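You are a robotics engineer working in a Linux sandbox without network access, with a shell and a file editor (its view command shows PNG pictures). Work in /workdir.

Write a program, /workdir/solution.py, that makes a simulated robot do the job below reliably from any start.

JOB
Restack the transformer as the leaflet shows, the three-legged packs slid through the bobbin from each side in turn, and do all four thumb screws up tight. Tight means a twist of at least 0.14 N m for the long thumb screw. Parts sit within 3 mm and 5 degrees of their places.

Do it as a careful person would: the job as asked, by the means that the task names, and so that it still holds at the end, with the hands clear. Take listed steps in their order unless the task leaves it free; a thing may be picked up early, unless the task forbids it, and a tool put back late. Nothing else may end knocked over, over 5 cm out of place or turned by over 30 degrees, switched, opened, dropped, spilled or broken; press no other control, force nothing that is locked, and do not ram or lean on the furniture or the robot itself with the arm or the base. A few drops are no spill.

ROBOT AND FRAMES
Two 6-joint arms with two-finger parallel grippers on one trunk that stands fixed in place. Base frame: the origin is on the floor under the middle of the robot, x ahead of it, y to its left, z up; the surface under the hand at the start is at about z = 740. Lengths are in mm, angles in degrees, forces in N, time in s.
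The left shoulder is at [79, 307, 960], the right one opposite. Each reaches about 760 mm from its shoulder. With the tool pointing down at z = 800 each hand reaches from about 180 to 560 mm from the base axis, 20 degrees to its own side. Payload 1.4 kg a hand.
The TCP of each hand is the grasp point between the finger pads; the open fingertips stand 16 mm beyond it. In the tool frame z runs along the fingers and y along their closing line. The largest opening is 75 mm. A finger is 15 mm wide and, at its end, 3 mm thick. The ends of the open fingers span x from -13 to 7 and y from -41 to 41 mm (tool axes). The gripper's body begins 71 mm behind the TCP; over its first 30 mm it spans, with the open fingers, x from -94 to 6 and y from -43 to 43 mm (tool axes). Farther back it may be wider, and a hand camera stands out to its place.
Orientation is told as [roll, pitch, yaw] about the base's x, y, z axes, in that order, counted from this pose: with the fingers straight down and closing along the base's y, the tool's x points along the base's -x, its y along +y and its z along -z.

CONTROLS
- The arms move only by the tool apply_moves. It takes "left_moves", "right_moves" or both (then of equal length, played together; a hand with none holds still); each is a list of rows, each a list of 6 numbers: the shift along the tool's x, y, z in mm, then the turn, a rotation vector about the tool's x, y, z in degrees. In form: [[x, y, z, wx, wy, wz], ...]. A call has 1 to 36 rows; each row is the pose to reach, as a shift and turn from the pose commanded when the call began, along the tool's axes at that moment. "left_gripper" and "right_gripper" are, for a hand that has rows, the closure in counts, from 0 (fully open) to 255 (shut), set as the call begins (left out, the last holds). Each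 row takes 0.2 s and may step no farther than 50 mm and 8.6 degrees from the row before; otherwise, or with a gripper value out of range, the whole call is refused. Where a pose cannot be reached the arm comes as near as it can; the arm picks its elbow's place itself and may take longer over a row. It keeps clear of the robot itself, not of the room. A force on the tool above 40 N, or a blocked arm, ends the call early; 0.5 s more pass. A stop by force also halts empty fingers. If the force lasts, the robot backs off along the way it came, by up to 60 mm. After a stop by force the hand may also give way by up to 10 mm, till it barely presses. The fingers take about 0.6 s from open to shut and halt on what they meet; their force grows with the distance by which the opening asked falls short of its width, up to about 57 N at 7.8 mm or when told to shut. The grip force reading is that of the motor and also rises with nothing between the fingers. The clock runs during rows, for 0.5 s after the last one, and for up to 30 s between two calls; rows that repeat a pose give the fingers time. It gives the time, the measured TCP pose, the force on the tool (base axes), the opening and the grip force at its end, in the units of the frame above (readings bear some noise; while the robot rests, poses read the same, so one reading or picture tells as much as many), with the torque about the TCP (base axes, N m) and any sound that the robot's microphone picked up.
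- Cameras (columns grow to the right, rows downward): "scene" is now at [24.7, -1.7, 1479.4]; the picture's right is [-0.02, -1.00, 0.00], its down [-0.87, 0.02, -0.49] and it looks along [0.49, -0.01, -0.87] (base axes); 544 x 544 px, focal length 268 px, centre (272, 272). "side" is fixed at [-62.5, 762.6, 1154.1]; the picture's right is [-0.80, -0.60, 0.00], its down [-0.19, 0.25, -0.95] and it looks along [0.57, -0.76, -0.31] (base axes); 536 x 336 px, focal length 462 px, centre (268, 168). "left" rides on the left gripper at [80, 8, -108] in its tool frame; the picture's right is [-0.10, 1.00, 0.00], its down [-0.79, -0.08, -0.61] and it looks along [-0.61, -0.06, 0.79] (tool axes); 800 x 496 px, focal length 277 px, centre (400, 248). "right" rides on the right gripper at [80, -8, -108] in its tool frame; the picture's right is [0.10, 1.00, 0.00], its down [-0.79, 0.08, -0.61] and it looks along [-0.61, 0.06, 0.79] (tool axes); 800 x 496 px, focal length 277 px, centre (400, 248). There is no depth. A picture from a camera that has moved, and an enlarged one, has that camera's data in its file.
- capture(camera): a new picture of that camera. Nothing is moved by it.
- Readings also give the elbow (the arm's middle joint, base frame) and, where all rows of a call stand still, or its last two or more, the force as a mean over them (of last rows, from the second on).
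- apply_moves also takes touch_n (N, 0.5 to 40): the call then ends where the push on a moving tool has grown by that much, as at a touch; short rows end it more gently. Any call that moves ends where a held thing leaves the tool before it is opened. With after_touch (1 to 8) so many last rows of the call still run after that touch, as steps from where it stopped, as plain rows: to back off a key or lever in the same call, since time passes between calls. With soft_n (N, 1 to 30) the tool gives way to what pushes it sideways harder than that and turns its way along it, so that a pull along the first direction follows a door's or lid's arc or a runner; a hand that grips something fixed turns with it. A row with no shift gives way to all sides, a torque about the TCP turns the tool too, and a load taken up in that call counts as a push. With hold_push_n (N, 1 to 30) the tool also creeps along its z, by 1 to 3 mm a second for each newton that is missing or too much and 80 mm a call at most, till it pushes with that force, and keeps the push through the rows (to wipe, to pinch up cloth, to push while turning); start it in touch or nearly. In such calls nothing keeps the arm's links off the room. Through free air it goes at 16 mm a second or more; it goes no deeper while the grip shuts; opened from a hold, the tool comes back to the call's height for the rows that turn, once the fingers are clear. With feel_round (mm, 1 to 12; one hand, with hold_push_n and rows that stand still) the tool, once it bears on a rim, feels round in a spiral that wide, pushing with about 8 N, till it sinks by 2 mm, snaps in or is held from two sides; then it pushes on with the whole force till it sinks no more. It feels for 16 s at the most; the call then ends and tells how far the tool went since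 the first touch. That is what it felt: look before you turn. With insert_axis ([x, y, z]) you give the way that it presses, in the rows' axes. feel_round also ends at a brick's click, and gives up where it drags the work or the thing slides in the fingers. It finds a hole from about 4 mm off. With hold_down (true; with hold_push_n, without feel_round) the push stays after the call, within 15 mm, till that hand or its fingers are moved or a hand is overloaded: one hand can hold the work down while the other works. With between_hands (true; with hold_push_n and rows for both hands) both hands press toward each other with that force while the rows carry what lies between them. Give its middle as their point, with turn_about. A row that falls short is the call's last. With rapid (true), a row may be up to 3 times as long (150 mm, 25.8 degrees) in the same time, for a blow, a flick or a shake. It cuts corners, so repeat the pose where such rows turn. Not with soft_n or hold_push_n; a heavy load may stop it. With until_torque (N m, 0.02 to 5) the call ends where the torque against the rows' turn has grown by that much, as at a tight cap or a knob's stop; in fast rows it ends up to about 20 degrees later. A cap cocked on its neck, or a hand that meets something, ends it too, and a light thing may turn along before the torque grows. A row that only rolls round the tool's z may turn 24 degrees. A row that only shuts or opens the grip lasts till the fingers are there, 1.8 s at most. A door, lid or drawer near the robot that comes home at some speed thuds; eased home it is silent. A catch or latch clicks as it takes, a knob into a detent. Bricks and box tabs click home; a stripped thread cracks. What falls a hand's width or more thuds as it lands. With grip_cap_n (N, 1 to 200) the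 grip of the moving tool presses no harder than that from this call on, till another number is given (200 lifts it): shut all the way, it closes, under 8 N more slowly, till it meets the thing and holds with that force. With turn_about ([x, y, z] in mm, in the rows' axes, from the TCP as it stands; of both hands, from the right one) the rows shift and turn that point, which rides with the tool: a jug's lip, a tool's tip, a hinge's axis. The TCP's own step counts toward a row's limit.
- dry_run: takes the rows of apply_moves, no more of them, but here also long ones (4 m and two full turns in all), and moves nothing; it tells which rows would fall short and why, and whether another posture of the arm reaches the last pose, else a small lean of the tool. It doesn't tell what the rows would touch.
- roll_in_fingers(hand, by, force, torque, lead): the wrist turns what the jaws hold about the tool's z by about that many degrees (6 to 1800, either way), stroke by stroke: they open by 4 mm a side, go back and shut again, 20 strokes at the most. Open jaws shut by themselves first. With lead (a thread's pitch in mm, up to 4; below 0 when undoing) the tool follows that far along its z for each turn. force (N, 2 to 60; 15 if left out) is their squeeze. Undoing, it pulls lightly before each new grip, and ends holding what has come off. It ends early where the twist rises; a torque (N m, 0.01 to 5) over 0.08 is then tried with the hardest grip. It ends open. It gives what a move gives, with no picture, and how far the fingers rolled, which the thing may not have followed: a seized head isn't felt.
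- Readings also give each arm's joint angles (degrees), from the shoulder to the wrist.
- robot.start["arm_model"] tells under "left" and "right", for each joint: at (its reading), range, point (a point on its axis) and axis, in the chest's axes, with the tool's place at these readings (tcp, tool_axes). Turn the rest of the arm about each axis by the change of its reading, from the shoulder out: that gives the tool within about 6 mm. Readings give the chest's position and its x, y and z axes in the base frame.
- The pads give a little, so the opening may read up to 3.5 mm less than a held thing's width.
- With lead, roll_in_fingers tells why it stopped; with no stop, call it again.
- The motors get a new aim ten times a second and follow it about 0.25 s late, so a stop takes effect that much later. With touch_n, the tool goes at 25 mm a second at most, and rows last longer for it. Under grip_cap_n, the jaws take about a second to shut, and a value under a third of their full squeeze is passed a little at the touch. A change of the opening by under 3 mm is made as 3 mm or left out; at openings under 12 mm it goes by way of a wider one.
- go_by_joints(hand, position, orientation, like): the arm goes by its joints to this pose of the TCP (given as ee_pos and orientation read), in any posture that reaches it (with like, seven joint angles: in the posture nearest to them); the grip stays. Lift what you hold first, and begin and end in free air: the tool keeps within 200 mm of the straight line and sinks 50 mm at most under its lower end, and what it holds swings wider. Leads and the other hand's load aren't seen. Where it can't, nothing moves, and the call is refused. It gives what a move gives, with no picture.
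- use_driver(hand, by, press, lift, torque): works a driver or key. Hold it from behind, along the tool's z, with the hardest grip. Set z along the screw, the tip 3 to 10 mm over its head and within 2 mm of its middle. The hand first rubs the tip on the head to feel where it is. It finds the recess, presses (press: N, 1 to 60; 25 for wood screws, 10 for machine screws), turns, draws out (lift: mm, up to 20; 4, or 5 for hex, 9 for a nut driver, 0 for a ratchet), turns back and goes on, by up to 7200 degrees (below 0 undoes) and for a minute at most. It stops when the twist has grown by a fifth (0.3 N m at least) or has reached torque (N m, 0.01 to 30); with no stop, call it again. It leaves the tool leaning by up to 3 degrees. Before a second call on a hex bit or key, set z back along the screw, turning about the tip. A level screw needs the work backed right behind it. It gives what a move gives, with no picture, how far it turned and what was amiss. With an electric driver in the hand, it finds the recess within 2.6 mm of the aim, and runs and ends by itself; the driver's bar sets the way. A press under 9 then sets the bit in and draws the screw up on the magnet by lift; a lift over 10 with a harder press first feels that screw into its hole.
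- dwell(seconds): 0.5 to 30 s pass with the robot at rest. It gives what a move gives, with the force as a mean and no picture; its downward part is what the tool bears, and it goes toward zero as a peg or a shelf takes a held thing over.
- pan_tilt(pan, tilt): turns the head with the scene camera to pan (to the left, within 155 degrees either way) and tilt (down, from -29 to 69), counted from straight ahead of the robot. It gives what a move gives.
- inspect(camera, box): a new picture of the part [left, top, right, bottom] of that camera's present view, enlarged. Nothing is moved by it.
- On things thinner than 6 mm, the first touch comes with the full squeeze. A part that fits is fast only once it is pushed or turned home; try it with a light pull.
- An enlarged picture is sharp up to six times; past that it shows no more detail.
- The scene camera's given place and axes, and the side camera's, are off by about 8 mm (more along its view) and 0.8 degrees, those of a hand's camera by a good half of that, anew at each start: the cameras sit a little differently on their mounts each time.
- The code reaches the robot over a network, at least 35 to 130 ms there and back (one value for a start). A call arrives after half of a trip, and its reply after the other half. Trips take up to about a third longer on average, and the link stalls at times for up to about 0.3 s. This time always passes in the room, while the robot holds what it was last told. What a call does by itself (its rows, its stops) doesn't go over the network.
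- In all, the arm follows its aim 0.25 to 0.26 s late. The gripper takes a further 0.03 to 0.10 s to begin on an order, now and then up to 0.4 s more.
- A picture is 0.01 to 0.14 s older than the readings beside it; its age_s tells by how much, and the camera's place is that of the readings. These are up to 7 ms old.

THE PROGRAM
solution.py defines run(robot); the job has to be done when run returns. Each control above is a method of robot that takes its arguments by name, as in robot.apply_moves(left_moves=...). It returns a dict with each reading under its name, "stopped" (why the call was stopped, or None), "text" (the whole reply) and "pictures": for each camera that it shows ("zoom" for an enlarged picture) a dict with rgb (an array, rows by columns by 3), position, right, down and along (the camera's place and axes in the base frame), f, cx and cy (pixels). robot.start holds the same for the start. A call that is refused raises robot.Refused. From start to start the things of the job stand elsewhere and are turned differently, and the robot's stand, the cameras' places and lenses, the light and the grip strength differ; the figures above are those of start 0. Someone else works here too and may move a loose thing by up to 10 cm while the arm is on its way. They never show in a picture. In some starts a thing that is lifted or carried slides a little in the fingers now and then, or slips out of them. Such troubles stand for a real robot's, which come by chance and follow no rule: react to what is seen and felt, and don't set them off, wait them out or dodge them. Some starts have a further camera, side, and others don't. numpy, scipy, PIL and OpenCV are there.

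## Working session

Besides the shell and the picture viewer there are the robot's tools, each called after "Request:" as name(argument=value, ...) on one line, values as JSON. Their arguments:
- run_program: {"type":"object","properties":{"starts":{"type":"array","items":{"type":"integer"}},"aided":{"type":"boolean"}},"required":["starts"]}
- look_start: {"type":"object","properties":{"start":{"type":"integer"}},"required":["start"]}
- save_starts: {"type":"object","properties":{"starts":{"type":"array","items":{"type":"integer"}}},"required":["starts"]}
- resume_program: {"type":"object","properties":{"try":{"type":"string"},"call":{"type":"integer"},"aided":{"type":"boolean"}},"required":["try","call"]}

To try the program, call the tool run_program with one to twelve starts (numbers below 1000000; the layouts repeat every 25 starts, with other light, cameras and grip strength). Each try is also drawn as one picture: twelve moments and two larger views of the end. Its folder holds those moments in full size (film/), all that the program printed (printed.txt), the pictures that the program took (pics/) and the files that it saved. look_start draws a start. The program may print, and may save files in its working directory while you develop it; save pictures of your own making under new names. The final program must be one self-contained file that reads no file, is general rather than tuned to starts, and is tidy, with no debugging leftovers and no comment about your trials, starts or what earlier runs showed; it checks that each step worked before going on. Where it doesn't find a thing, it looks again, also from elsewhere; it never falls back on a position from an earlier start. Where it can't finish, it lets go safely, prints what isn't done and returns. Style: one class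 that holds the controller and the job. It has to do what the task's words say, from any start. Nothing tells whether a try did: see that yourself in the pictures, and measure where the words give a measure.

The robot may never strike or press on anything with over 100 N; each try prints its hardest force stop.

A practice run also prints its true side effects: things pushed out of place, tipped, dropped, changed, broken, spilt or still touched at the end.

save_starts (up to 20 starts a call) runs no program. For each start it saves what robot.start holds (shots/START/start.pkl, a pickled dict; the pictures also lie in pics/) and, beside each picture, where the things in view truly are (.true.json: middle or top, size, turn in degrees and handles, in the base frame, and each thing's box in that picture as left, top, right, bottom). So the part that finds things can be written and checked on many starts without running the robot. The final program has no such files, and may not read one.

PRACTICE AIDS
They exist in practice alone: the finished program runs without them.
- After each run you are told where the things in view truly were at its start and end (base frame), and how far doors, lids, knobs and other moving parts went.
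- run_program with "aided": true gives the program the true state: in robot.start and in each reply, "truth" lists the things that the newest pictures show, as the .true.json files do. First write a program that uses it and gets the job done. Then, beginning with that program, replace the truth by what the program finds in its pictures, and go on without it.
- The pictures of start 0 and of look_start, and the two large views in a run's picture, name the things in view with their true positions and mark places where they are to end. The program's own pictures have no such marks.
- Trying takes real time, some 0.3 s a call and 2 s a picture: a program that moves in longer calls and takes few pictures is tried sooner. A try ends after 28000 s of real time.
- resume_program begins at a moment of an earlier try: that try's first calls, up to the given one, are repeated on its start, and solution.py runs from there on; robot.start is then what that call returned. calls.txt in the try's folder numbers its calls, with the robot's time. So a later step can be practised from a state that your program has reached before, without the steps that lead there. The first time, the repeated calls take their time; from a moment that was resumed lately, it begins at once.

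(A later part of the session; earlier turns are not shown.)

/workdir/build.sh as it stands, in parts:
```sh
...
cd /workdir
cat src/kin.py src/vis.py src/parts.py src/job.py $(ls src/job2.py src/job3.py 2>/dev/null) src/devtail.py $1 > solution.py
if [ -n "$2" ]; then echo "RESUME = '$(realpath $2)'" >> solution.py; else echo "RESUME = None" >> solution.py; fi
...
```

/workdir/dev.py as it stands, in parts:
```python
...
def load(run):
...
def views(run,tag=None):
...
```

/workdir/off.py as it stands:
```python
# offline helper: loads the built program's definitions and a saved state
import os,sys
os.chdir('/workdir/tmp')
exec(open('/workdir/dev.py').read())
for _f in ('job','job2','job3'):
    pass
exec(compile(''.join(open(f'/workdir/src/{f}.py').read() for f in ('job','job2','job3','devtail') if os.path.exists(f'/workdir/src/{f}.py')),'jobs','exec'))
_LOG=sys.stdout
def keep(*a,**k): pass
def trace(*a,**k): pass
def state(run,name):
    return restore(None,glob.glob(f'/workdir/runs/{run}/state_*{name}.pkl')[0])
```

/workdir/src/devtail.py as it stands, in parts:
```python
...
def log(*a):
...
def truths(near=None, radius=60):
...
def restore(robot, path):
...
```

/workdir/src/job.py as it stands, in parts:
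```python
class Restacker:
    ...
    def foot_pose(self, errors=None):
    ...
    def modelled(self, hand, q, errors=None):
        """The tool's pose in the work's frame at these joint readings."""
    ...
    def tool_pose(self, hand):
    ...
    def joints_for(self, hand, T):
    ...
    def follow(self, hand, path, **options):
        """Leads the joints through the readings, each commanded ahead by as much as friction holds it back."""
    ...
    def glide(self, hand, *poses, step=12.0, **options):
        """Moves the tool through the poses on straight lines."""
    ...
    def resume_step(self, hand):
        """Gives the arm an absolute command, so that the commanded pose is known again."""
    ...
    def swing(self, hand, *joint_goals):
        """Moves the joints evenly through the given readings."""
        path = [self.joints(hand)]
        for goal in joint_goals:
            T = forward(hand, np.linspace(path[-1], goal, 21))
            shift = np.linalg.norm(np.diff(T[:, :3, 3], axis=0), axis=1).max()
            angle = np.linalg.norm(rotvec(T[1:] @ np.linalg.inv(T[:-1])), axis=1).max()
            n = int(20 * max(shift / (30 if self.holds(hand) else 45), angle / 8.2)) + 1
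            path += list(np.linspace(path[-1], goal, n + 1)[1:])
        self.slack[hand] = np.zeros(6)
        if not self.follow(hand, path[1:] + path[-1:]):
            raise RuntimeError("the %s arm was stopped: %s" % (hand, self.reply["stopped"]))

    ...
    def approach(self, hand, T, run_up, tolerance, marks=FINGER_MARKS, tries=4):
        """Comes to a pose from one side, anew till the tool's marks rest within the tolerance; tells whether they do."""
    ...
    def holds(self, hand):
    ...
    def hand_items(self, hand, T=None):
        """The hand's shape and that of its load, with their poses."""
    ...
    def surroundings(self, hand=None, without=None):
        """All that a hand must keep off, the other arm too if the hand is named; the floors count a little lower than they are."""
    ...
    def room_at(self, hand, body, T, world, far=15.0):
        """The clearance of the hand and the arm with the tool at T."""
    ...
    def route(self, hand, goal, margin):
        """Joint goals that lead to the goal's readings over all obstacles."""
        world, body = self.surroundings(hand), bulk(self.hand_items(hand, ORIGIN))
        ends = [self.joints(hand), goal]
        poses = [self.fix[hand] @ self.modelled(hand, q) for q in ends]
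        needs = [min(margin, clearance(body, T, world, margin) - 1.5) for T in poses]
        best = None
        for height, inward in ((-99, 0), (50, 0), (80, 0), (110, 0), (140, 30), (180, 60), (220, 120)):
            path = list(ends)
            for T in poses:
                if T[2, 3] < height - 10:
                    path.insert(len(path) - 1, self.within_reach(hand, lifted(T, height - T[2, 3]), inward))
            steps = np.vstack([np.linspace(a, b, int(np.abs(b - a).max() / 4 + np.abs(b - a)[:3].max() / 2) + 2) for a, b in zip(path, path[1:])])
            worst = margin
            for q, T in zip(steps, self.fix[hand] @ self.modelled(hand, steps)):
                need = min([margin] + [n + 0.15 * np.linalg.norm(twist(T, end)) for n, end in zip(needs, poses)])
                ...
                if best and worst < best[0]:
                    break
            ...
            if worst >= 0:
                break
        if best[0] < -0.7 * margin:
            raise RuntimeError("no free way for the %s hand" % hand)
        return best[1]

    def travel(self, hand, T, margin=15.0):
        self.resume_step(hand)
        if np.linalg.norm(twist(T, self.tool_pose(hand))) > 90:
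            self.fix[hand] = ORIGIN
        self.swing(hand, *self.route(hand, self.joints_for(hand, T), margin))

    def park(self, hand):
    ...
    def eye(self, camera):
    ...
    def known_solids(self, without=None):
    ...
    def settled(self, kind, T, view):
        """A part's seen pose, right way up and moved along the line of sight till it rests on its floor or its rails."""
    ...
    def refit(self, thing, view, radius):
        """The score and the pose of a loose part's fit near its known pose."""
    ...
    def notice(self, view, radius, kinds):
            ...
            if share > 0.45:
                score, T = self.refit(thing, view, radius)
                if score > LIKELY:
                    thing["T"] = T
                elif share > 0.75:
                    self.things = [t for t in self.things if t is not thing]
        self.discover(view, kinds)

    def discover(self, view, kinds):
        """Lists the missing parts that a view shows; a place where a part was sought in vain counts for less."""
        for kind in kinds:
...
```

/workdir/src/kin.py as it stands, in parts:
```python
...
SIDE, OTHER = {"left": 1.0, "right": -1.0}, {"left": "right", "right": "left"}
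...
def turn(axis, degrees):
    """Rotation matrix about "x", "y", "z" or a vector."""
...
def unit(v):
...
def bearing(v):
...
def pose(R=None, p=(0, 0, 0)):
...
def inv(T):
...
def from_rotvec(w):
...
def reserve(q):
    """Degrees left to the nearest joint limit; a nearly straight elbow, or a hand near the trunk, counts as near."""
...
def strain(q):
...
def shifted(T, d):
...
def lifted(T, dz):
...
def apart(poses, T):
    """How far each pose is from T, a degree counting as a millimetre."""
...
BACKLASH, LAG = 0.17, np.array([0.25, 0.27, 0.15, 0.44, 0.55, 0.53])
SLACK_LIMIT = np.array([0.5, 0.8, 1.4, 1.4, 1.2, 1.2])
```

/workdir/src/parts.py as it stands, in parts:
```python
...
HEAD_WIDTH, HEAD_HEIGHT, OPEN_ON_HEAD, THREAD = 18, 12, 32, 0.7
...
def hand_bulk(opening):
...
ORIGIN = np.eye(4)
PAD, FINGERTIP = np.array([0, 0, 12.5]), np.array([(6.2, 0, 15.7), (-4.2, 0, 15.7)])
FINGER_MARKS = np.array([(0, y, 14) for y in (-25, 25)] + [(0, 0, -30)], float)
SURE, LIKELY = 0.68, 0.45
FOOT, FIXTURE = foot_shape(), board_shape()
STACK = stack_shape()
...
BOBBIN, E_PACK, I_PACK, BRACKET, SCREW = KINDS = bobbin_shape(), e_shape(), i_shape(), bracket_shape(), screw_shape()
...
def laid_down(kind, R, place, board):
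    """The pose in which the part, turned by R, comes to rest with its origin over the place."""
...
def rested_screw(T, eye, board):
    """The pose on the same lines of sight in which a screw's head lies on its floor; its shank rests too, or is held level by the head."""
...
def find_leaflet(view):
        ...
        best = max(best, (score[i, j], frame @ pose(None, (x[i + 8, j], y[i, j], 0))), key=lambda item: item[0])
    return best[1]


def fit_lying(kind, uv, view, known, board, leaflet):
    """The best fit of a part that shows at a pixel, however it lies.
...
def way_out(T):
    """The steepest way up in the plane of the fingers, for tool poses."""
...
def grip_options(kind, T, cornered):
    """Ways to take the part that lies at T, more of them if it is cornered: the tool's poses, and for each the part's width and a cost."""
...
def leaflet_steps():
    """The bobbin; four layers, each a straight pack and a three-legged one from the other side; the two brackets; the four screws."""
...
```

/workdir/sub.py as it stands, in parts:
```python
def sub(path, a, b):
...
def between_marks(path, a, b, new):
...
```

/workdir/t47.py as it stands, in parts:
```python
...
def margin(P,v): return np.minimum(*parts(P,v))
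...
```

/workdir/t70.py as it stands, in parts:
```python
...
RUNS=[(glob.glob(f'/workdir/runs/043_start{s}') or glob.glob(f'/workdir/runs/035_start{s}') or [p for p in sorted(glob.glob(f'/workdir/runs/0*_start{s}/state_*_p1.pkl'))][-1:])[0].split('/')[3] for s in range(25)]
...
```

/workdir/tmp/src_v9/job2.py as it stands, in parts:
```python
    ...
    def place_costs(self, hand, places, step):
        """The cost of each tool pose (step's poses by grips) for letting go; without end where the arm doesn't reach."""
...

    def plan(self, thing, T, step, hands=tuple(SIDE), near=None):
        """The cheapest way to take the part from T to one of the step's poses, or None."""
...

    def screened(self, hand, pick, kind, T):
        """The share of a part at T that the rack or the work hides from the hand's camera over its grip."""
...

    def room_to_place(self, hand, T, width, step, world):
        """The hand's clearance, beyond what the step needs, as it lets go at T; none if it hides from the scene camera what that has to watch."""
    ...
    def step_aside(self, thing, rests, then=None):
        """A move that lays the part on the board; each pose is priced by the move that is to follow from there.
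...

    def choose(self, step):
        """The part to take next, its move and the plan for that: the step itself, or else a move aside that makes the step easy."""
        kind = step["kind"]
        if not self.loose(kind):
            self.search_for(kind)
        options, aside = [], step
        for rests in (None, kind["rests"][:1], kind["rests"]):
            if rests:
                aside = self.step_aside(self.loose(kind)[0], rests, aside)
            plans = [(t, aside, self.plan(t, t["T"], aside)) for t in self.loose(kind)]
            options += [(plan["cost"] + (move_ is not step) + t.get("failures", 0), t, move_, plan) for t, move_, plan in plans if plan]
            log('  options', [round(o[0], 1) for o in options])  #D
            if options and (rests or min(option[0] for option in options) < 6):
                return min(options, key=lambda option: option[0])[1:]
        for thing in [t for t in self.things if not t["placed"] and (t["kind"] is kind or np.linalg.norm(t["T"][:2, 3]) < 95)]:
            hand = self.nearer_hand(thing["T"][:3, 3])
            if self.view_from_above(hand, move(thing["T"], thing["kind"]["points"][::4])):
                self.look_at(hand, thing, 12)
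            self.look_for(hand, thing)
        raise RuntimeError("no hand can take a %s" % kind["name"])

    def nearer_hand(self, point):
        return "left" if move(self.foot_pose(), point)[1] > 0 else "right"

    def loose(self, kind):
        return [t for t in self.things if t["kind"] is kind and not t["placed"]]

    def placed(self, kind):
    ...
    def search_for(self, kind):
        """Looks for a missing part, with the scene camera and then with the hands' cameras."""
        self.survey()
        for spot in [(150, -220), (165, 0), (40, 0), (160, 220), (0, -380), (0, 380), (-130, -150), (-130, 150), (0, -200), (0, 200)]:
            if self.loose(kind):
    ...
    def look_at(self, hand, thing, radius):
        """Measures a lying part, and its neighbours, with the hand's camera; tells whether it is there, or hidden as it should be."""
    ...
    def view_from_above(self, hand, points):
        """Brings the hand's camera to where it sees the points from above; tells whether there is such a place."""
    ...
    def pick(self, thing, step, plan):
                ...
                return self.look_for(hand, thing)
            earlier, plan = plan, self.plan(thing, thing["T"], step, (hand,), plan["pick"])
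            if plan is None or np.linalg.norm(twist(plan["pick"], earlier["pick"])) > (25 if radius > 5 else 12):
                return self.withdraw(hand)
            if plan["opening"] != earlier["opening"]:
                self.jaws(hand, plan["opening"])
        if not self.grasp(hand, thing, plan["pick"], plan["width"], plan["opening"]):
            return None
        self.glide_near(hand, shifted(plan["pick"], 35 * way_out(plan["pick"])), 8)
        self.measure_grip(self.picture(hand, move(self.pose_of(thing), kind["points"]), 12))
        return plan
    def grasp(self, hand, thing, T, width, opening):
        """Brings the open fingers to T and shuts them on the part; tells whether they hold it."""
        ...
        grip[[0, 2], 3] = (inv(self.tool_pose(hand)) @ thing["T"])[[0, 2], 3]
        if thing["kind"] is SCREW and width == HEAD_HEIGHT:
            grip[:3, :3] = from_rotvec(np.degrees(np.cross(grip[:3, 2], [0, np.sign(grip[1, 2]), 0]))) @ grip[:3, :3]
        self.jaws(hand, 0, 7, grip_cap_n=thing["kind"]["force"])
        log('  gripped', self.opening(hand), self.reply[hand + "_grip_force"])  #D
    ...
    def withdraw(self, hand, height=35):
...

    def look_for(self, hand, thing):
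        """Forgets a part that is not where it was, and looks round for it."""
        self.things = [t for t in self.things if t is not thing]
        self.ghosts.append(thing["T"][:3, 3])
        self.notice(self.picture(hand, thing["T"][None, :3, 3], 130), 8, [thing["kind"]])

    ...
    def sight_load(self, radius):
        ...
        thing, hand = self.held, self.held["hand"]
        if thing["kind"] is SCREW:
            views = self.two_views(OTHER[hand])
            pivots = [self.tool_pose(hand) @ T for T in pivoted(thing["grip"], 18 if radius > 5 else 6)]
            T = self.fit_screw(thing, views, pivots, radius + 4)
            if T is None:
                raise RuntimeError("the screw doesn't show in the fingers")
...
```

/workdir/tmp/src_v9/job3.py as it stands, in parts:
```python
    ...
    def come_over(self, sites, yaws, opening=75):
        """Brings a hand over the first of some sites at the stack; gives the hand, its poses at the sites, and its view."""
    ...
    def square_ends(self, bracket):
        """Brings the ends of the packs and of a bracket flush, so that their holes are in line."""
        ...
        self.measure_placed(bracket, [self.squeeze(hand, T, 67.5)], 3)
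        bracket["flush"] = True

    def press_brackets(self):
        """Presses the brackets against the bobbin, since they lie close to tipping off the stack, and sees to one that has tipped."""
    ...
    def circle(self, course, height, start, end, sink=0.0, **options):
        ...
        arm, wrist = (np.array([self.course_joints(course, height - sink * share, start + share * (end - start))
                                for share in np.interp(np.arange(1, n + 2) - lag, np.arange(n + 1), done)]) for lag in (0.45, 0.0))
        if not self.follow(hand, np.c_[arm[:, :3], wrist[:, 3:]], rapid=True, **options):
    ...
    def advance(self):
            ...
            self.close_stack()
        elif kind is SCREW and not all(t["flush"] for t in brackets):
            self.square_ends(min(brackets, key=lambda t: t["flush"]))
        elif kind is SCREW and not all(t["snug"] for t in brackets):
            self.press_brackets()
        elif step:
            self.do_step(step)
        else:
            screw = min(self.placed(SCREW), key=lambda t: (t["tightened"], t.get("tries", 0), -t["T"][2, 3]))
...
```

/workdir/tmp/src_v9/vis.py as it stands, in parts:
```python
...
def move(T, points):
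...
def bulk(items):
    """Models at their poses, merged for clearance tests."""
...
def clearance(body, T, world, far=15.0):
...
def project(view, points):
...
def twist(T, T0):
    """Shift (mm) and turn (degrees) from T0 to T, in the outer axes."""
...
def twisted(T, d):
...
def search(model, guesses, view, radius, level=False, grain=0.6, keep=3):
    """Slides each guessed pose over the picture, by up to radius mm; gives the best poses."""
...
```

```bash
cd /workdir && grep -E "c ?(53[0-9]|54[0-9]) " runs/043_start21/log.txt | cut -c1-200; sed -n '535,551p' runs/043_start21/calls.txt | cut -c1-220
```

```text
[2232 c 530 t 933 cpu 321]   placed bracket 0.4 125 [ 0.24 -0.56  0.31]
[2233 c 530 t 933 cpu 321]   placed bracket 0.45 120 [ 1.25  0.25 -0.44]
[2248 c 532 t 938 cpu 321]   squeezed 60.5 13.7 ['woun 0 1 17 y-90 t0', 'thre 0 6 12 y90 t0', 'thre 0 -5 20 y-90 t0', 'stra 0 -22 28 y-90 t0', 'thre 0 6 28 y90 t0', 'clam 0 24 40 y90 t3', 'clam 1 -23 
[2258 c 535 t 940 cpu 321]   work right 0.68 205 [ 1.03  1.12  1.76  0.19 -0.18  0.09]
[2258 c 535 t 940 cpu 322]    again 0.72 199 [ 0.01  0.   -0.   -0.   -0.01  0.01]
[2259 c 535 t 940 cpu 322]   placed bracket 0.4 128 [ 1.09 -0.27  0.25]
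[2259 c 535 t 940 cpu 322]   placed bracket 0.45 123 [0.6  0.75 0.38]
[2262 c 535 t 940 cpu 323]   options [np.float64(1.7), np.float64(12.2)]
[2262 c 535 t 940 cpu 323] STEP thumb screw right 1.7 [ -16.17 -315.    -11.27   26.01   78.02  -30.03] [-8. 66. 51. 70. 87. 27.] [ 22.  39. 120. -50.  68.  -8.]
[2273 c 538 t 947 cpu 324]   board 0.5 469 [-2.32 -0.36 -2.52  0.02  0.21  0.38]
[2274 c 538 t 947 cpu 324]   refit thumb screw 0.68 142 [ 0.3  -0.06 -0.55  0.43  0.62  0.47]
[2274 c 538 t 947 cpu 324]   refit thumb screw 0.6 125 [-1.25  0.55 -0.38  1.92  0.35 -0.68]
[2285 c 540 t 952 cpu 327]   board 0.55 467 [ 0.16 -0.29 -0.45  0.02 -0.02 -0.08]
[2285 c 540 t 952 cpu 327]   refit thumb screw 0.64 140 [ 0.47 -0.3  -1.09 -0.69 -0.94 -0.01]
[2290 c 542 t 956 cpu 327]   at pick [ 0.13  0.23  0.28  0.02 -0.14  0.16]
[2294 c 543 t 958 cpu 327]   gripped 16.3 58.9
[2298 c 545 t 959 cpu 328]   grip 0.62 120 [ 1.61 -0.03 -1.58  0.02  0.28 -0.07]
[2318 c 546 t 965 cpu 329]   post left [-22. 224. 238.] [-24.  16. 101.  31. 116.  89.]
[2333 c 548 t 970 cpu 329]   scene 0.54 267 [ 0.24 -0.12  0.02 -0.   -0.   -0.09]
[2335 c 549 t 970 cpu 329]   work left 0.66 274 [ 1.96  1.19  0.26  0.22 -0.48  0.32]
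[2335 c 549 t 970 cpu 330]    again 0.67 275 [ 0.05 -0.03 -0.05  0.04  0.09  0.01]
[2336 c 549 t 970 cpu 330]   screw 0.63 196 [ 22.95 -21.11  60.28] [-2.53  3.16] centre [ 24.77 -19.66  93.2 ] ['long 25 -20 94 y-119 t4']
[2336 c 549 t 970 cpu 330]   grip [ 0.07 -0.17  2.34  0.    3.72  0.09]
[2336 c 549 t 970 cpu 330]   placed bracket 0.18 253 [-0.2   2.3  -0.21]
535 940.8 s inspect
536 945.9 s apply_moves
537 947.2 s apply_moves
538 947.3 s inspect
539 952.2 s apply_moves
540 952.3 s inspect
541 954.7 s apply_moves
542 956.2 s apply_moves
543 958.2 s apply_moves
544 959.8 s apply_moves
545 959.9 s inspect
546 965.4 s apply_moves
547 970.3 s apply_moves
548 970.4 s inspect
549 970.7 s inspect
550 972.1 s inspect
551 972.4 s inspect
```

```bash
cd /workdir && cat > t79.py <<'E'
exec(open('/workdir/off.py').read())
run='043_start21'
job=restore(None,sorted(glob.glob(f'/workdir/runs/{run}/state_05*.pkl'))[0])
V={v['call']:v for v in views(run) if v['call'] in (540,549)}
v=V[549]; job.things=[dict(t,kind=KINDS[t['kind']]) for t in v['things']]
job.held=[t for t in job.things if t['kind'] is SCREW and t.get('hand')][0]
for t in job.things: print(t['kind']['name'],twist(t['T'],ORIGIN))
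job.reply=dict(V[540]['reply']); job.reply['right_opening']=16.3
P=V[540]['tools']['right']; P=shifted(P,19*way_out(P)); q0=job.joints_for('right',P)
job.joints=lambda h,j=job.joints:(q0 if h=='right' else j(h))
goal=job.joints_for('right',v['tools']['right'])
path=[q0]+list(job.route('right',goal,12)); print(np.round(path))
br=bulk([(BRACKET,t['T']) for t in job.placed(BRACKET)]); body=bulk(job.hand_items('right',ORIGIN))
for a,b in zip(path,path[1:]):
    for q in np.linspace(a,b,15):
        T=job.modelled('right',q); print(T[:3,3].round(),move(T@job.held['grip'],(0,0,-60)).round(),round(clearance(body,T,br,60),1))
E
python3 t79.py
```

```text
bracket [ 1.09 21.43 32.    0.   -0.    0.25]
thumb screw [ 26.26 -18.47 120.13  -1.15   3.99  45.08]
thumb screw [  81.73 -229.55  -12.51   59.59   66.74  -67.37]
bobbin [-0.21 -0.16 17.   -0.   -0.    0.39]
thumb screw [ 211.32 -180.07  -25.08   75.9    59.57  -81.98]
bracket [   0.6   -20.95   32.      0.     -0.   -179.62]
[[ -8.  63.  49.  75.  88.  26.]
 [ -8.  51.  48.  86.  88.  26.]
 [ 22.  23. 126. -41.  67.  -8.]
 [ 22.  31. 119. -41.  68.  -8.]]
[ -16. -315.   32.] [ -67. -278.   15.] 60
[ -17. -315.   40.] [ -67. -278.   23.] 60
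[ -17. -315.   47.] [ -68. -278.   30.] 60
[ -18. -315.   55.] [ -69. -278.   38.] 60
[ -19. -315.   63.] [ -70. -278.   45.] 60
[ -20. -315.   70.] [ -71. -278.   53.] 60
[ -22. -315.   78.] [ -72. -278.   60.] 60
[ -23. -315.   86.] [ -74. -278.   68.] 60
[ -25. -315.   93.] [ -75. -278.   75.] 60
[ -26. -315.  101.] [ -77. -278.   82.] 60
[ -28. -315.  108.] [ -78. -278.   90.] 60
[ -30. -314.  116.] [ -80. -278.   97.] 60
[ -32. -314.  123.] [ -82. -277.  104.] 60
[ -34. -314.  130.] [ -84. -277.  111.] 60
[ -36. -314.  138.] [ -86. -277.  119.] 60
[ -36. -314.  138.] [ -86. -277.  119.] 60
[ -18. -298.  125.] [ -69. -265.  102.] 60
[  -2. -280.  115.] [ -53. -251.   86.] 60
[  13. -261.  106.] [ -37. -236.   73.] 60
[  25. -242.  100.] [ -23. -220.   62.] 60
[  35. -221.   95.] [ -11. -203.   53.] 60
[  42. -200.   92.] [  -0. -185.   46.] 60
[  47. -178.   92.] [   8. -166.   41.] 60
[  48. -156.   93.] [  14. -147.   39.] 60
[  47. -135.   97.] [  18. -128.   39.] 60
[  43. -114.  102.] [  20. -108.   41.] 59.2
[ 35. -93. 109.] [ 18. -89.  46.] 44.9
[ 24. -74. 118.] [ 14. -70.  53.] 33.7
[ 10. -56. 128.] [  7. -52.  63.] 19.7
[ -8. -40. 140.] [ -3. -35.  75.] 30.5
[ -8. -40. 140.] [ -3. -35.  75.] 30.5
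[ -6. -39. 139.] [ -2. -34.  74.] 29.5
[ -4. -38. 138.] [  0. -33.  73.] 28.6
[ -2. -37. 137.] [  2. -32.  72.] 27.6
[ -0. -36. 136.] [  4. -31.  71.] 26.6
[  2. -35. 135.] [  6. -30.  70.] 25.5
[  4. -34. 134.] [  8. -29.  69.] 24.5
[  6. -33. 133.] [ 10. -28.  68.] 23.4
[  7. -32. 132.] [ 12. -27.  67.] 22.4
[  9. -31. 131.] [ 14. -26.  66.] 21.3
[ 11. -30. 130.] [ 16. -25.  65.] 20.1
[ 13. -29. 129.] [ 17. -24.  64.] 19.0
[ 15. -28. 127.] [ 19. -23.  63.] 17.8
[ 17. -27. 126.] [ 21. -22.  61.] 16.7
[ 19. -26. 125.] [ 23. -21.  60.] 15.5
```

```bash
cd /workdir && cat > tmp/e2.py <<'E'
import sys; sys.path.insert(0,'/workdir')
from sub import *
sub('job.py','''        """Moves the joints evenly through the given readings."""''','''        """Moves the joints evenly through the given readings; with a load, the slower wrist is led ahead."""''')
sub('job.py','''        self.slack[hand] = np.zeros(6)
        if not self.follow(hand, path[1:] + path[-1:]):
''','''        self.slack[hand], path = np.zeros(6), np.array(path + path[-1:])
        path[1:, :3] -= WRIST_LAG * self.holds(hand) * np.diff(path[:, :3], axis=0)
        if not self.follow(hand, path[1:]):
''')
sub('kin.py','''SLACK_LIMIT =''','''WRIST_LAG = 0.45  # rows
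SLACK_LIMIT =''')
sub('job3.py','''for lag in (0.45, 0.0))''','''for lag in (WRIST_LAG, 0.0))''')
sub('job.py','''        """Joint goals that lead to the goal's readings over all obstacles."""''','''        """By how much the best way to the goal's readings keeps the margin from all obstacles, and its joint goals."""''')
sub('job.py','''        if best[0] < -0.7 * margin:
            raise RuntimeError("no free way for the %s hand" % hand)
        return best[1]
''','''        return best
''')
sub('job.py','''        self.resume_step(hand)
        if np.linalg.norm(twist(T, self.tool_pose(hand))) > 90:
            self.fix[hand] = ORIGIN
        self.swing(hand, *self.route(hand, self.joints_for(hand, T), margin))
''','''        """Takes the hand to a pose by a way with ample room, or else with about that margin."""
        self.resume_step(hand)
        if np.linalg.norm(twist(T, self.tool_pose(hand))) > 90:
            self.fix[hand] = ORIGIN
        spare, way = self.route(hand, self.joints_for(hand, T), max(margin, 27))
        if spare < 0:
            spare, way = self.route(hand, self.joints_for(hand, T), margin)
        if spare < -0.7 * margin:
            raise RuntimeError("no free way for the %s hand" % hand)
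        self.swing(hand, *way)
''')
between_marks('job2.py','    def plan(self','    def screened(','''    def plan(self, thing, T, step, hands=tuple(SIDE), near=None, within=25):
        """The cheapest way to take the part from T to one of the step's poses, or None.
        A cornered part's grip gets by with less room, and so does one that is to stay near a grip already begun."""
        cornered, world, options = thing.get("cornered", False), self.surroundings(without=thing), []
        least = 1.2 - 0.8 * cornered - 1.2 * (near is not None)
        picks, widths, costs = grip_options(thing["kind"], T, cornered)
        costs = costs + 2.5 * sum(apart(picks, P) < 15 for P in self.failed_grips)
        if near is not None:
            costs = costs + np.where(apart(picks, near) < within, apart(picks, near) / 15, np.inf)

        @lru_cache(maxsize=None)
        def at_pick(hand, i):
            def room(opening, heights):
                return min(self.room_at(hand, hand_bulk(opening), shifted(picks[i], d * way_out(picks[i])), world, 6) for d in heights)

            if room(int(widths[i]), [0]) < least - 0.6:
                return np.inf, 0
            askew = 14 * abs(picks[i, :3, 1] @ T[:3, 2]) * (thing["kind"] is SCREW and widths[i] != HEAD_HEIGHT)
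            rooms = []
            for spare in (12, 6):
                opening = min(int(widths[i] + askew + spare), 75)
                free = room(opening, (0, 14, 34))
                rooms.append((0.4 * (6 - free) + (12 - spare) / 6 if free > least else np.inf, opening))
            return min(rooms)[0] + 1.5 * self.screened(hand, picks[i], thing["kind"], T), min(rooms)[1]

        for hand in hands if len(picks) and len(step["poses"]) else ():
            q = self.joints_for(hand, picks)
            left = np.minimum(reserve(q), reserve(self.joints_for(hand, shifted(picks, 40 * way_out(picks)))) + 3)
            able = [i for i in np.flatnonzero((left > 2.8 + least) & np.isfinite(costs)) if not cornered or at_pick(hand, i)[0] < np.inf]
            if able:
                places = step["poses"][:, None] @ (inv(T) @ picks[able])
                total = (costs + strain(q))[able] + self.place_costs(hand, places, step) - SIDE[hand] * T[1, 3] / 800
                options += [(total[g, i], hand, able[i], g) for g, i in np.argwhere(np.isfinite(total))]
        best = None
        for cost, hand, i, g in sorted(options, key=lambda option: option[0]):
            if best and cost >= best["cost"] - 0.3:
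                break
            cost += at_pick(hand, i)[0]
            if cost < (best["cost"] if best else np.inf):
                room = self.room_to_place(hand, step["poses"][g] @ inv(T) @ picks[i], widths[i], step, world)
                if room > 1.0 and (not best or cost + 0.4 * (6 - room) < best["cost"]):
                    best = {"cost": cost + 0.4 * (6 - room), "hand": hand, "pick": picks[i], "opening": at_pick(hand, i)[1],
                            "width": widths[i], "goal": step["poses"][g]}
        return best

''')
between_marks('job2.py','    def choose(self','    def nearer_hand(','''    def choose(self, step):
        """The part to take next, its move and the plan for that: the step itself, or else a move aside that makes the step easy."""
        kind = step["kind"]
        if not self.loose(kind):
            self.search_for(kind)
        moves, options = [step], []
        for stage, rests in enumerate(([], kind["rests"][:1], kind["rests"][1:], [])):
            moves += [self.step_aside(self.loose(kind)[0], rests, moves[-1])] if rests else []
            for thing in self.loose(kind):
                thing["cornered"] = stage == 3
                for move_ in moves[1:] if stage == 3 else moves[stage:]:
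                    plan = self.plan(thing, thing["T"], move_)
                    options += [(plan["cost"] + (move_ is not step) + 2 * thing.get("failures", 0), thing, move_, plan)] if plan else []
            log('  options', stage, [round(float(o[0]), 1) for o in options])  #D
            if options and min(option[0] for option in options) < (6, 11, 11, np.inf)[stage]:
                _, thing, move_, plan = min(options, key=lambda option: option[0])
                thing["cornered"] = plan["cornered"]
                return thing, move_, plan
        for thing in [t for t in self.things if not t["placed"] and (t["kind"] is kind or np.linalg.norm(t["T"][:2, 3]) < 95)]:
            hand = self.nearer_hand(thing["T"][:3, 3])
            seen = self.view_from_above(hand, move(thing["T"], thing["kind"]["points"][::4])) and self.look_at(hand, thing, 12)
            if seen and thing["kind"] is BRACKET and (np.abs(thing["T"][:3, 3]) < (48, 45, 12)).all():
                hand = self.drag_out(thing)
            self.look_for(hand, thing, not seen)
        raise RuntimeError("no hand can take a %s" % kind["name"])

''')
sub('job2.py','''"width": widths[i], "goal": step["poses"][g]}''','''"width": widths[i], "goal": step["poses"][g], "cornered": cornered}''')
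sub('job2.py','''        for spot in [(150, -220), (165, 0), (40, 0), (160, 220), (0, -380), (0, 380), (-130, -150), (-130, 150), (0, -200), (0, 200)]:''',
'''        for spot in SEARCH_SPOTS:''')
sub('parts.py','''SURE, LIKELY =''','''SEARCH_SPOTS = [(150, -220), (165, -60), (40, 0), (160, 120), (-150, -280), (-150, -80), (-150, 120), (-150, 300), (140, 300), (0, -380), (0, 380),
                (0, -200), (0, 200)]
SURE, LIKELY =''')
sub('job2.py','''        score, T = self.refit(thing, view, radius)
        if score < (LIKELY if radius > 5 else LIKELY - 0.08):
''','''        score, T = self.refit(thing, view, radius)
        if radius > 5 and score < 0.58:
            uv = project(view, move(thing["T"], thing["kind"]["painted"].mean((0, 1))))[0]
            fit = fit_lying(thing["kind"], uv, view, self.known_solids(thing), self.board, self.board @ self.leaflet)
            log('  anew', round(fit["score"], 2), twist(fit.get("T", T), thing["T"]))  #D
            if fit["score"] > score + 0.06:
                score, T = fit["score"], self.settled(thing["kind"], fit["T"], view)
        if score < (LIKELY if radius > 5 else LIKELY - 0.08):
''')
sub('job2.py','''            earlier, plan = plan, self.plan(thing, thing["T"], step, (hand,), plan["pick"])
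            if plan is None or np.linalg.norm(twist(plan["pick"], earlier["pick"])) > (25 if radius > 5 else 12):
''','''            earlier, plan = plan, self.plan(thing, thing["T"], step, (hand,), plan["pick"], 25 if radius > 5 else 12)
            if plan is None:
''')
sub('job2.py','''        if not self.grasp(hand, thing, plan["pick"], plan["width"], plan["opening"]):
            return None
''','''        if not self.grasp(hand, thing, plan["pick"], plan["width"], plan["opening"]):
            self.failed_grips.append(plan["pick"])
            return self.look_for(hand, thing)
''')
sub('job2.py','''        if thing["kind"] is SCREW and width == HEAD_HEIGHT:
            grip[:3, :3] = from_rotvec(np.degrees(np.cross(grip[:3, 2], [0, np.sign(grip[1, 2]), 0]))) @ grip[:3, :3]
''','''        if thing["kind"] is SCREW:
            axis, middle = grip[:3, 2], move(grip, move(inv(grip), PAD) * [0, 0, 1])
            squared = unit(axis * ([0, 1, 0] if width == HEAD_HEIGHT else [1, 0, 1]))
            grip = pose(from_rotvec(np.degrees(np.cross(axis, squared))), middle) @ shifted(grip, -middle)
''')
sub('job2.py','''    def look_for(self, hand, thing):
        """Forgets a part that is not where it was, and looks round for it."""
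        self.things = [t for t in self.things if t is not thing]
        self.ghosts.append(thing["T"][:3, 3])
''','''    def drag_out(self, thing):
        """Draws a bracket away from the stack, the shut fingertips pressed on its leaf that lies flat; tells which hand did."""
        site = min(move(thing["T"], [(0, -1, 1), (0, 9, 10.5)]), key=lambda point: point[2])
        outward = np.sign(site) * np.eye(3)[np.argmax(np.abs(site[:2]) - [33, 27.5])]
        hand, (T,), _ = self.come_over([site + [0, 0, 7.5]], (0, 90, -90), 0)
        self.approach(hand, T, (0, 0, 6), 1.0, tries=3)
        self.glide(hand, lifted(T, -7), lifted(T, -7), shifted(T, 22 * outward - [0, 0, 7]), step=2.5)
        log('  dragged', twist(self.tool_pose(hand), T), self.reply[hand + "_wrist_force"], truths(site, 50))  #D
        self.withdraw(hand, 60)
        return hand

    def look_for(self, hand, thing, in_vain=True):
        """Forgets a part that is not as it seemed, and looks round for it."""
        self.things = [t for t in self.things if t is not thing]
        self.ghosts += [thing["T"][:3, 3]] * in_vain
''')
sub('job3.py','''        elif kind is SCREW and not all(t["flush"] for t in brackets):
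            self.square_ends(min(brackets, key=lambda t: t["flush"]))
        elif kind is SCREW and not all(t["snug"] for t in brackets):
            self.press_brackets()
''','''        elif kind is SCREW and not all(t["snug"] for t in brackets):
            self.press_brackets()
        elif kind is SCREW and not all(t["flush"] for t in brackets):
            self.square_ends(min(brackets, key=lambda t: t["flush"]))
''')
sub('job3.py','''        bracket["flush"] = True
''','''        bracket["flush"] = True
        bracket["snug"] = not all(t["flush"] for t in self.placed(BRACKET))
''')
E
python3 tmp/e2.py && ./build.sh exp/full.py && grep -n "route(" src/*.py
```

```text
src/job.py:242:    def route(self, hand, goal, margin):
src/job.py:272:        spare, way = self.route(hand, self.joints_for(hand, T), max(margin, 27))
src/job.py:274:            spare, way = self.route(hand, self.joints_for(hand, T), margin)
```

```bash
cd /workdir && cat > t80.py <<'E'
exec(open('/workdir/t70.py').read().split("if __name__")[0])
import pickle
log=lambda *a:None
def true_screws(run):
    out=None
    with open(f'/workdir/runs/{run}/views.pkl','rb') as f:
        for k in range(3):
            d=pickle.load(f)
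            if d['truth'] and sum('long' in t['name'] for t in d['truth'])==4:
                b=[t for t in d['truth'] if 'board' in t['name']]
                foot=d['foot'] if d['foot'] is not None else np.array([460,130,774.])
                out=[]
                for t in d['truth']:
                    if 'long' in t['name']:
                        R=turn('z',t['yaw']+90)@turn('y',t['tilt']); out.append(pose(R,np.array(t['centre'])-foot+27*R[:,2]))
                return out
def chain(s,seed):
    rng=np.random.default_rng(seed)
    run=RUNS[s]; job=state(run,'p1')
    things,job.leaflet=pickle.load(open(f'first_{run}.pkl','rb'))
    job.things=[dict(t,kind=KINDS[t['kind']]) for t in things]
    ts=true_screws(run)
    if ts: job.things=[t for t in job.things if t['kind'] is not SCREW]+[{'kind':SCREW,'T':T,'placed':False} for T in ts]
    for t in job.things:
        if seed and not t['kind']['rails']: t['T']=twisted(t['T'],rng.normal(size=6)*[1.2,1.2,0,0,0,2.5])
        if t['kind'] is SCREW: t['T']=rested_screw(t['T'],t['T'][:3,3]+[0,0,500],ORIGIN)
    def fail(*a): raise RuntimeError('none')
    job.view_from_above=job.search_for=fail
    out=[]; t0=time.time()
    for step in leaflet_steps():
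        kind=step['kind']
        if kind['rails']:
            job.things=[t for t in job.things if not t['kind']['rails']]; job.work=STACK; continue
        for k in range(4):
            try: thing,mv,plan=job.choose(step)
            except RuntimeError:
                out.append('FAIL %s %s'%(kind['name'][:3],[t['T'][:3,3].round().tolist() for t in job.loose(kind)])); 
                if job.loose(kind): job.loose(kind)[0].update(placed=True,T=step['poses'][0],goal=step['poses'][0])
                break
            if plan['cost']>7.5 or plan['cornered']: out.append('%s%s%s w%d %.1f %s'%(kind['name'][:3],'' if mv is step else '>','C'*plan['cornered'],plan['width'],plan['cost'],thing['T'][:2,3].round().astype(int).tolist()))
            thing['T']=plan['goal']
            if mv is step:
                thing.update(placed=True,goal=plan['goal'],T=lifted(plan['goal'],-17*(kind is SCREW))); break
        else: out.append('LOOP '+kind['name'])
    print(s,seed,bool(ts),round(time.time()-t0),'; '.join(out),flush=True)
if __name__=='__main__':
    for s in sys.argv[2:]: chain(int(s),int(sys.argv[1]))
E
export OMP_NUM_THREADS=1 OPENBLAS_NUM_THREADS=1; (timeout 570 python3 t80.py 0 18 19 23 15 0 1 2 3 4 5 6 7 > tmp/o1.txt 2>&1 &  timeout 570 python3 t80.py 0 21 24 8 9 10 11 12 13 14 16 17 20 22 > tmp/o2.txt 2>&1; wait); cat tmp/o1.txt tmp/o2.txt
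```

```text
18 0 True 75 thu>C w12 10.1 [162, -39]
19 0 True 31 thu>C w4 14.7 [165, 21]
23 0 True 30 thu> w8 7.9 [127, 102]; thu>C w12 13.6 [173, -158]
15 0 True 38 thu>C w12 10.5 [-148, -319]; thu>C w12 10.5 [-156, -273]
0 0 True 47 thu> w8 7.8 [86, -279]; thu>C w12 8.2 [159, -86]; thu>C w4 15.0 [160, -20]; FAIL thu [[152.0, -168.0, -25.0]]
1 0 True 30 thu>C w4 14.1 [117, -169]
2 0 True 60 thu> w8 7.5 [-176, -330]
3 0 True 34 thu>C w12 11.7 [153, -270]
4 0 True 22 thu> w18 7.7 [-194, -443]; thu> w8 9.4 [-151, -400]
5 0 True 36 
6 0 True 10 FAIL thu [[-244.0, -183.0, -25.0]]
7 0 True 15 thu>C w12 7.0 [141, -81]
21 0 True 90 bra>C w66 7.2 [97, 299]; thu>C w12 8.6 [-171, -253]; FAIL thu [[134.0, -249.0, -13.0]]
24 0 True 61 thu>C w12 6.6 [149, 117]; thu>C w12 6.8 [116, 6]; thu>C w12 8.6 [196, -226]
8 0 False 52 LOOP bracket; thu> w8 9.7 [80, -227]; thu>C w12 7.4 [162, -320]; FAIL thu []; FAIL thu []
9 0 False 26 FAIL thu []; FAIL thu []
10 0 True 49 thu> w18 9.2 [166, 97]
11 0 True 76 bra>C w2 5.8 [104, -365]; thu> w8 9.2 [153, -255]
12 0 True 52 thu> w4 7.9 [132, -293]; thu>C w8 9.9 [191, -4]
13 0 True 39 bra> w2 7.6 [80, -407]; thu>C w12 10.1 [167, -200]; thu>C w12 12.0 [148, -99]
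14 0 True 4 
16 0 False 49 bra> w66 8.4 [101, -388]; FAIL bra [[-77.0, 400.0, -21.0]]; FAIL thu [[218.0, -7.0, -25.0]]
17 0 True 36 bra> w2 9.0 [-15, 411]; bra> w66 8.9 [-110, 30]; LOOP bracket
20 0 True 28 thu> w4 8.5 [128, 30]
```

```bash
cd /workdir && cat tmp/o1.txt tmp/o2.txt | cut -c1-200 && ls -la src && pgrep -af python | head
```

```text
18 0 True 75 thu>C w12 10.1 [162, -39]
19 0 True 31 thu>C w4 14.7 [165, 21]
23 0 True 30 thu> w8 7.9 [127, 102]; thu>C w12 13.6 [173, -158]
15 0 True 38 thu>C w12 10.5 [-148, -319]; thu>C w12 10.5 [-156, -273]
0 0 True 47 thu> w8 7.8 [86, -279]; thu>C w12 8.2 [159, -86]; thu>C w4 15.0 [160, -20]; FAIL thu [[152.0, -168.0, -25.0]]
1 0 True 30 thu>C w4 14.1 [117, -169]
2 0 True 60 thu> w8 7.5 [-176, -330]
3 0 True 34 thu>C w12 11.7 [153, -270]
4 0 True 22 thu> w18 7.7 [-194, -443]; thu> w8 9.4 [-151, -400]
5 0 True 36 
6 0 True 10 FAIL thu [[-244.0, -183.0, -25.0]]
7 0 True 15 thu>C w12 7.0 [141, -81]
21 0 True 90 bra>C w66 7.2 [97, 299]; thu>C w12 8.6 [-171, -253]; FAIL thu [[134.0, -249.0, -13.0]]
24 0 True 61 thu>C w12 6.6 [149, 117]; thu>C w12 6.8 [116, 6]; thu>C w12 8.6 [196, -226]
8 0 False 52 LOOP bracket; thu> w8 9.7 [80, -227]; thu>C w12 7.4 [162, -320]; FAIL thu []; FAIL thu []
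9 0 False 26 FAIL thu []; FAIL thu []
10 0 True 49 thu> w18 9.2 [166, 97]
11 0 True 76 bra>C w2 5.8 [104, -365]; thu> w8 9.2 [153, -255]
12 0 True 52 thu> w4 7.9 [132, -293]; thu>C w8 9.9 [191, -4]
13 0 True 39 bra> w2 7.6 [80, -407]; thu>C w12 10.1 [167, -200]; thu>C w12 12.0 [148, -99]
14 0 True 4 
16 0 False 49 bra> w66 8.4 [101, -388]; FAIL bra [[-77.0, 400.0, -21.0]]; FAIL thu [[218.0, -7.0, -25.0]]
17 0 True 36 bra> w2 9.0 [-15, 411]; bra> w66 8.9 [-110, 30]; LOOP bracket
20 0 True 28 thu> w4 8.5 [128, 30]
total 164
drwxr-xr-x  2 agent agent  4096 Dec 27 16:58 .
drwxr-xr-x 10 agent agent  4096 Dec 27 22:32 ..
-rw-r--r--  1 agent agent  5893 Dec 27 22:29 devtail.py
-rw-r--r--  1 agent agent 32982 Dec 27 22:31 job.py
-rw-r--r--  1 agent agent 32622 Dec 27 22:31 job2.py
-rw-r--r--  1 agent agent 24896 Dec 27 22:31 job3.py
-rw-r--r--  1 agent agent  5548 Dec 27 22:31 kin.py
-rw-r--r--  1 agent agent 21359 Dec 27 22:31 parts.py
-rw-r--r--  1 agent agent 19287 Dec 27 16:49 vis.py
```

```bash
cd /workdir && python3 - <<'E'
s=open('t80.py').read()
s=s.replace("def true_screws(run):","def true_screws(run,F):")
s=s.replace("else np.array([460,130,774.])","else np.array([10+50*round((F[0]-10)/50),30+50*round((F[1]-30)/50),774.])")
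s=s.replace("ts=true_screws(run)","ts=true_screws(run,job.foot_pose()[:3,3])")
s=s.replace("            if mv is step:","""            if mv is not step and kind['long_axis']==0 and plan['goal'][2,2]>0.7: thing['T']=laid_down(kind,turn('z',bearing(plan['goal'][:3,0])),plan['goal'][:2,3],ORIGIN)
            if mv is step:""")
open('t80.py','w').write(s)
E
cat > t81.py <<'E'
exec(open('/workdir/t80.py').read().split("\nif __name__")[0])
for s,run in enumerate(RUNS):
    job=state(run,'p1'); things,_=pickle.load(open(f'first_{run}.pkl','rb'))
    ts=true_screws(run,job.foot_pose()[:3,3]); fs=[t['T'] for t in things if t['kind']==4]
    print(s,run,[T[:2,3].round().astype(int).tolist() for T in ts or []],'| fit',[T[:2,3].round().astype(int).tolist() for T in fs if not ts or min(np.linalg.norm((T-U)[:2,3]) for U in ts)>6], len(fs))
E
python3 t81.py
```

```text
0 035_start0 [[159, -86], [152, -168], [160, -20], [86, -279]] | fit [[138, -126], [124, -50], [82, -226]] 3
1 035_start1 [[44, -229], [167, 31], [-75, -326], [103, -295]] | fit [[-1, -201], [-114, -292], [80, -247]] 3
2 031_start2 [[88, -272], [-13, -282], [-176, -330], [-7, -275]] | fit [[40, -297], [-22, -274], [-155, -331], [79, -266]] 4
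3 035_start3 [[153, -270], [39, -268], [104, 80], [25, -232]] | fit [[-18, -202], [160, -272], [117, 30], [41, -321]] 4
4 035_start4 [[-35, -265], [-144, -343], [169, 36], [-101, -300]] | fit [[-132, -292], [-94, -309], [-41, -318], [157, -16]] 4
5 043_start5 [[130, 138], [64, -345], [170, -183], [163, -308]] | fit [[161, -201], [108, -316], [96, 122]] 4
6 035_start6 [[166, -56], [61, -145], [-194, -133], [-90, -221]] | fit [[-92, -208], [131, -85], [83, -193], [-184, -79]] 4
7 035_start7 [[141, -81], [75, 12], [-58, -261], [-149, -336]] | fit [[-63, -313], [123, -4], [171, -126], [-135, -285]] 4
8 035_start8 [] | fit [[162, -320], [80, -227]] 2
9 035_start9 [] | fit [[-163, -220], [-48, -324]] 2
10 035_start10 [[166, 97], [91, -318], [67, -202], [72, -167]] | fit [[143, -323], [131, 86], [75, -219]] 3
11 031_start11 [[-190, -307], [101, -212], [153, -105], [-33, -284]] | fit [[-182, -287], [-21, -336], [161, -157], [85, -189]] 4
12 035_start12 [[-70, -247], [47, -294], [132, -293], [191, -4]] | fit [[165, -312], [84, -331], [-61, -239], [170, -53]] 4
13 035_start13 [[71, -195], [167, -200], [-43, -228], [148, -99]] | fit [[-41, -216], [56, -245]] 2
14 043_start14 [[40, -258], [-56, -301], [-143, -336], [-156, -250]] | fit [[-50, -292], [-150, -200], [82, -288], [-126, -301]] 4
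15 043_start15 [[-102, -226], [-148, -319], [-156, -273], [168, -249]] | fit [[190, -200], [-124, -291]] 2
16 043_start16 [] | fit [[-139, -284], [118, 33], [68, -315], [218, -7]] 4
17 043_start17 [[134, -46], [-66, -198], [74, -331], [177, -318]] | fit [[-77, -200], [134, -333], [24, -317], [127, -36]] 4
18 043_start18 [[119, -116], [162, -39], [80, -281], [-65, -292]] | fit [[-66, -305], [71, -275]] 3
19 043_start19 [[110, 33], [165, 21], [77, -233], [-28, -285]] | fit [[27, -215], [-80, -285], [110, -19]] 4
20 043_start20 [[76, -248], [-75, -245], [128, 30], [-154, -309]] | fit [[-149, -320], [121, 40], [-52, -199], [84, -300]] 4
21 043_start21 [[64, -180], [-24, -323], [134, -249], [-171, -253]] | fit [[-16, -315], [-164, -204], [82, -229]] 3
22 043_start22 [[169, -161], [135, -48], [-201, -148], [145, -266]] | fit [[160, -316], [173, -213], [124, -99]] 4
23 043_start23 [[94, -11], [127, 102], [69, -159], [173, -158]] | fit [[127, -51], [66, -211], [160, 142]] 3
24 043_start24 [[149, 117], [-179, -48], [116, 6], [196, -226]] | fit [[166, 23], [-185, -42], [130, 74], [180, -231]] 4
```

```bash
cd /workdir && cat > t81.py <<'E'
exec(open('/workdir/t70.py').read().split("if __name__")[0])
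import pickle,re
out={}
for s,run in enumerate(RUNS):
    job=state(run,'p1'); F=job.foot_pose()[:3,3]; cs=None
    with open(f'/workdir/runs/{run}/views.pkl','rb') as f:
        for k in range(40):
            try: d=pickle.load(f)
            except EOFError: break
            if d['truth'] and sum('long' in t['name'] for t in d['truth'])==4:
                foot=d['foot'] if d['foot'] is not None else np.array([10+50*round((F[0]-10)/50),30+50*round((F[1]-30)/50),774.])
                cs=[np.array(t['centre'])-foot for t in d['truth'] if 'long' in t['name']]; break
    fits=[]
    for log_ in glob.glob(f'/workdir/runs/0*_start{s}/log.txt'):
        for l in open(log_):
            m=re.search(r'(found|STEP|ASIDE) thumb screw (?:left |right )?([\d.]+) \[([^\]]*)\]',l)
            if m:
                tw=np.array(m[3].split(),float)
                if len(tw)==6: fits.append((float(m[2]) if m[1]=='found' else 0.6,twisted(ORIGIN,tw)))
    res=[]
    for c in cs or []:
        near=[(sc-0.02*np.linalg.norm((move(T,(0,0,-27))-c)[:2]),T) for sc,T in fits if np.linalg.norm((move(T,(0,0,-27))-c)[:2])<9]
        if near:
            T=max(near,key=lambda a:a[0])[1]; res.append(shifted(T,c-move(T,(0,0,-27))))
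        else: print('   unknown',s,c.round())
    out[s]=res; print(s,run,[T[:2,3].round().astype(int).tolist() for T in res])
pickle.dump(out,open('true_screws.pkl','wb'))
E
python3 t81.py
```

```text
0 035_start0 [[139, -127], [142, -163], [124, -50], [81, -226]]
   unknown 1 [185.  11. -28.]
1 035_start1 [[0, -201], [-114, -291], [79, -248]]
2 031_start2 [[78, -265], [-22, -274], [-155, -330], [40, -298]]
3 035_start3 [[158, -272], [40, -320], [117, 29], [-18, -202]]
4 035_start4 [[-41, -317], [-132, -292], [161, -17], [-94, -308]]
5 043_start5 [[96, 121], [108, -316], [160, -202], [165, -310]]
6 035_start6 [[131, -85], [84, -192], [-182, -81], [-92, -208]]
7 035_start7 [[166, -128], [125, -3], [-62, -313], [-135, -285]]
8 035_start8 []
9 035_start9 []
   unknown 10 [  89. -217.  -13.]
10 035_start10 [[131, 85], [143, -322], [76, -218]]
11 031_start11 [[-181, -287], [84, -189], [161, -157], [-21, -335]]
12 035_start12 [[-61, -239], [84, -331], [165, -311], [170, -53]]
   unknown 13 [ 162. -225.  -21.]
   unknown 13 [ 157. -124.  -16.]
13 035_start13 [[56, -245], [-40, -216]]
14 043_start14 [[82, -288], [-50, -291], [-125, -305], [-151, -200]]
   unknown 15 [-128. -221.  -16.]
   unknown 15 [-163. -247.  -20.]
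   unknown 15 [ 181. -225.  -28.]
15 043_start15 [[-125, -290]]
16 043_start16 []
17 043_start17 [[127, -36], [-77, -200], [23, -317], [134, -332]]
18 043_start18 [[168, -98], [161, -39], [70, -273], [-66, -304]]
19 043_start19 [[111, -19], [164, 20], [28, -214], [-80, -286]]
20 043_start20 [[85, -300], [-52, -198], [122, 39], [-148, -321]]
   unknown 21 [ 146. -272.  -20.]
21 043_start21 [[83, -229], [-16, -315], [-164, -203]]
22 043_start22 [[173, -213], [124, -99], [-198, -148], [161, -316]]
23 043_start23 [[126, -51], [156, 144], [67, -211], [138, -166]]
   unknown 24 [141.  14. -19.]
24 043_start24 [[129, 74], [-183, -43], [185, -230]]
```

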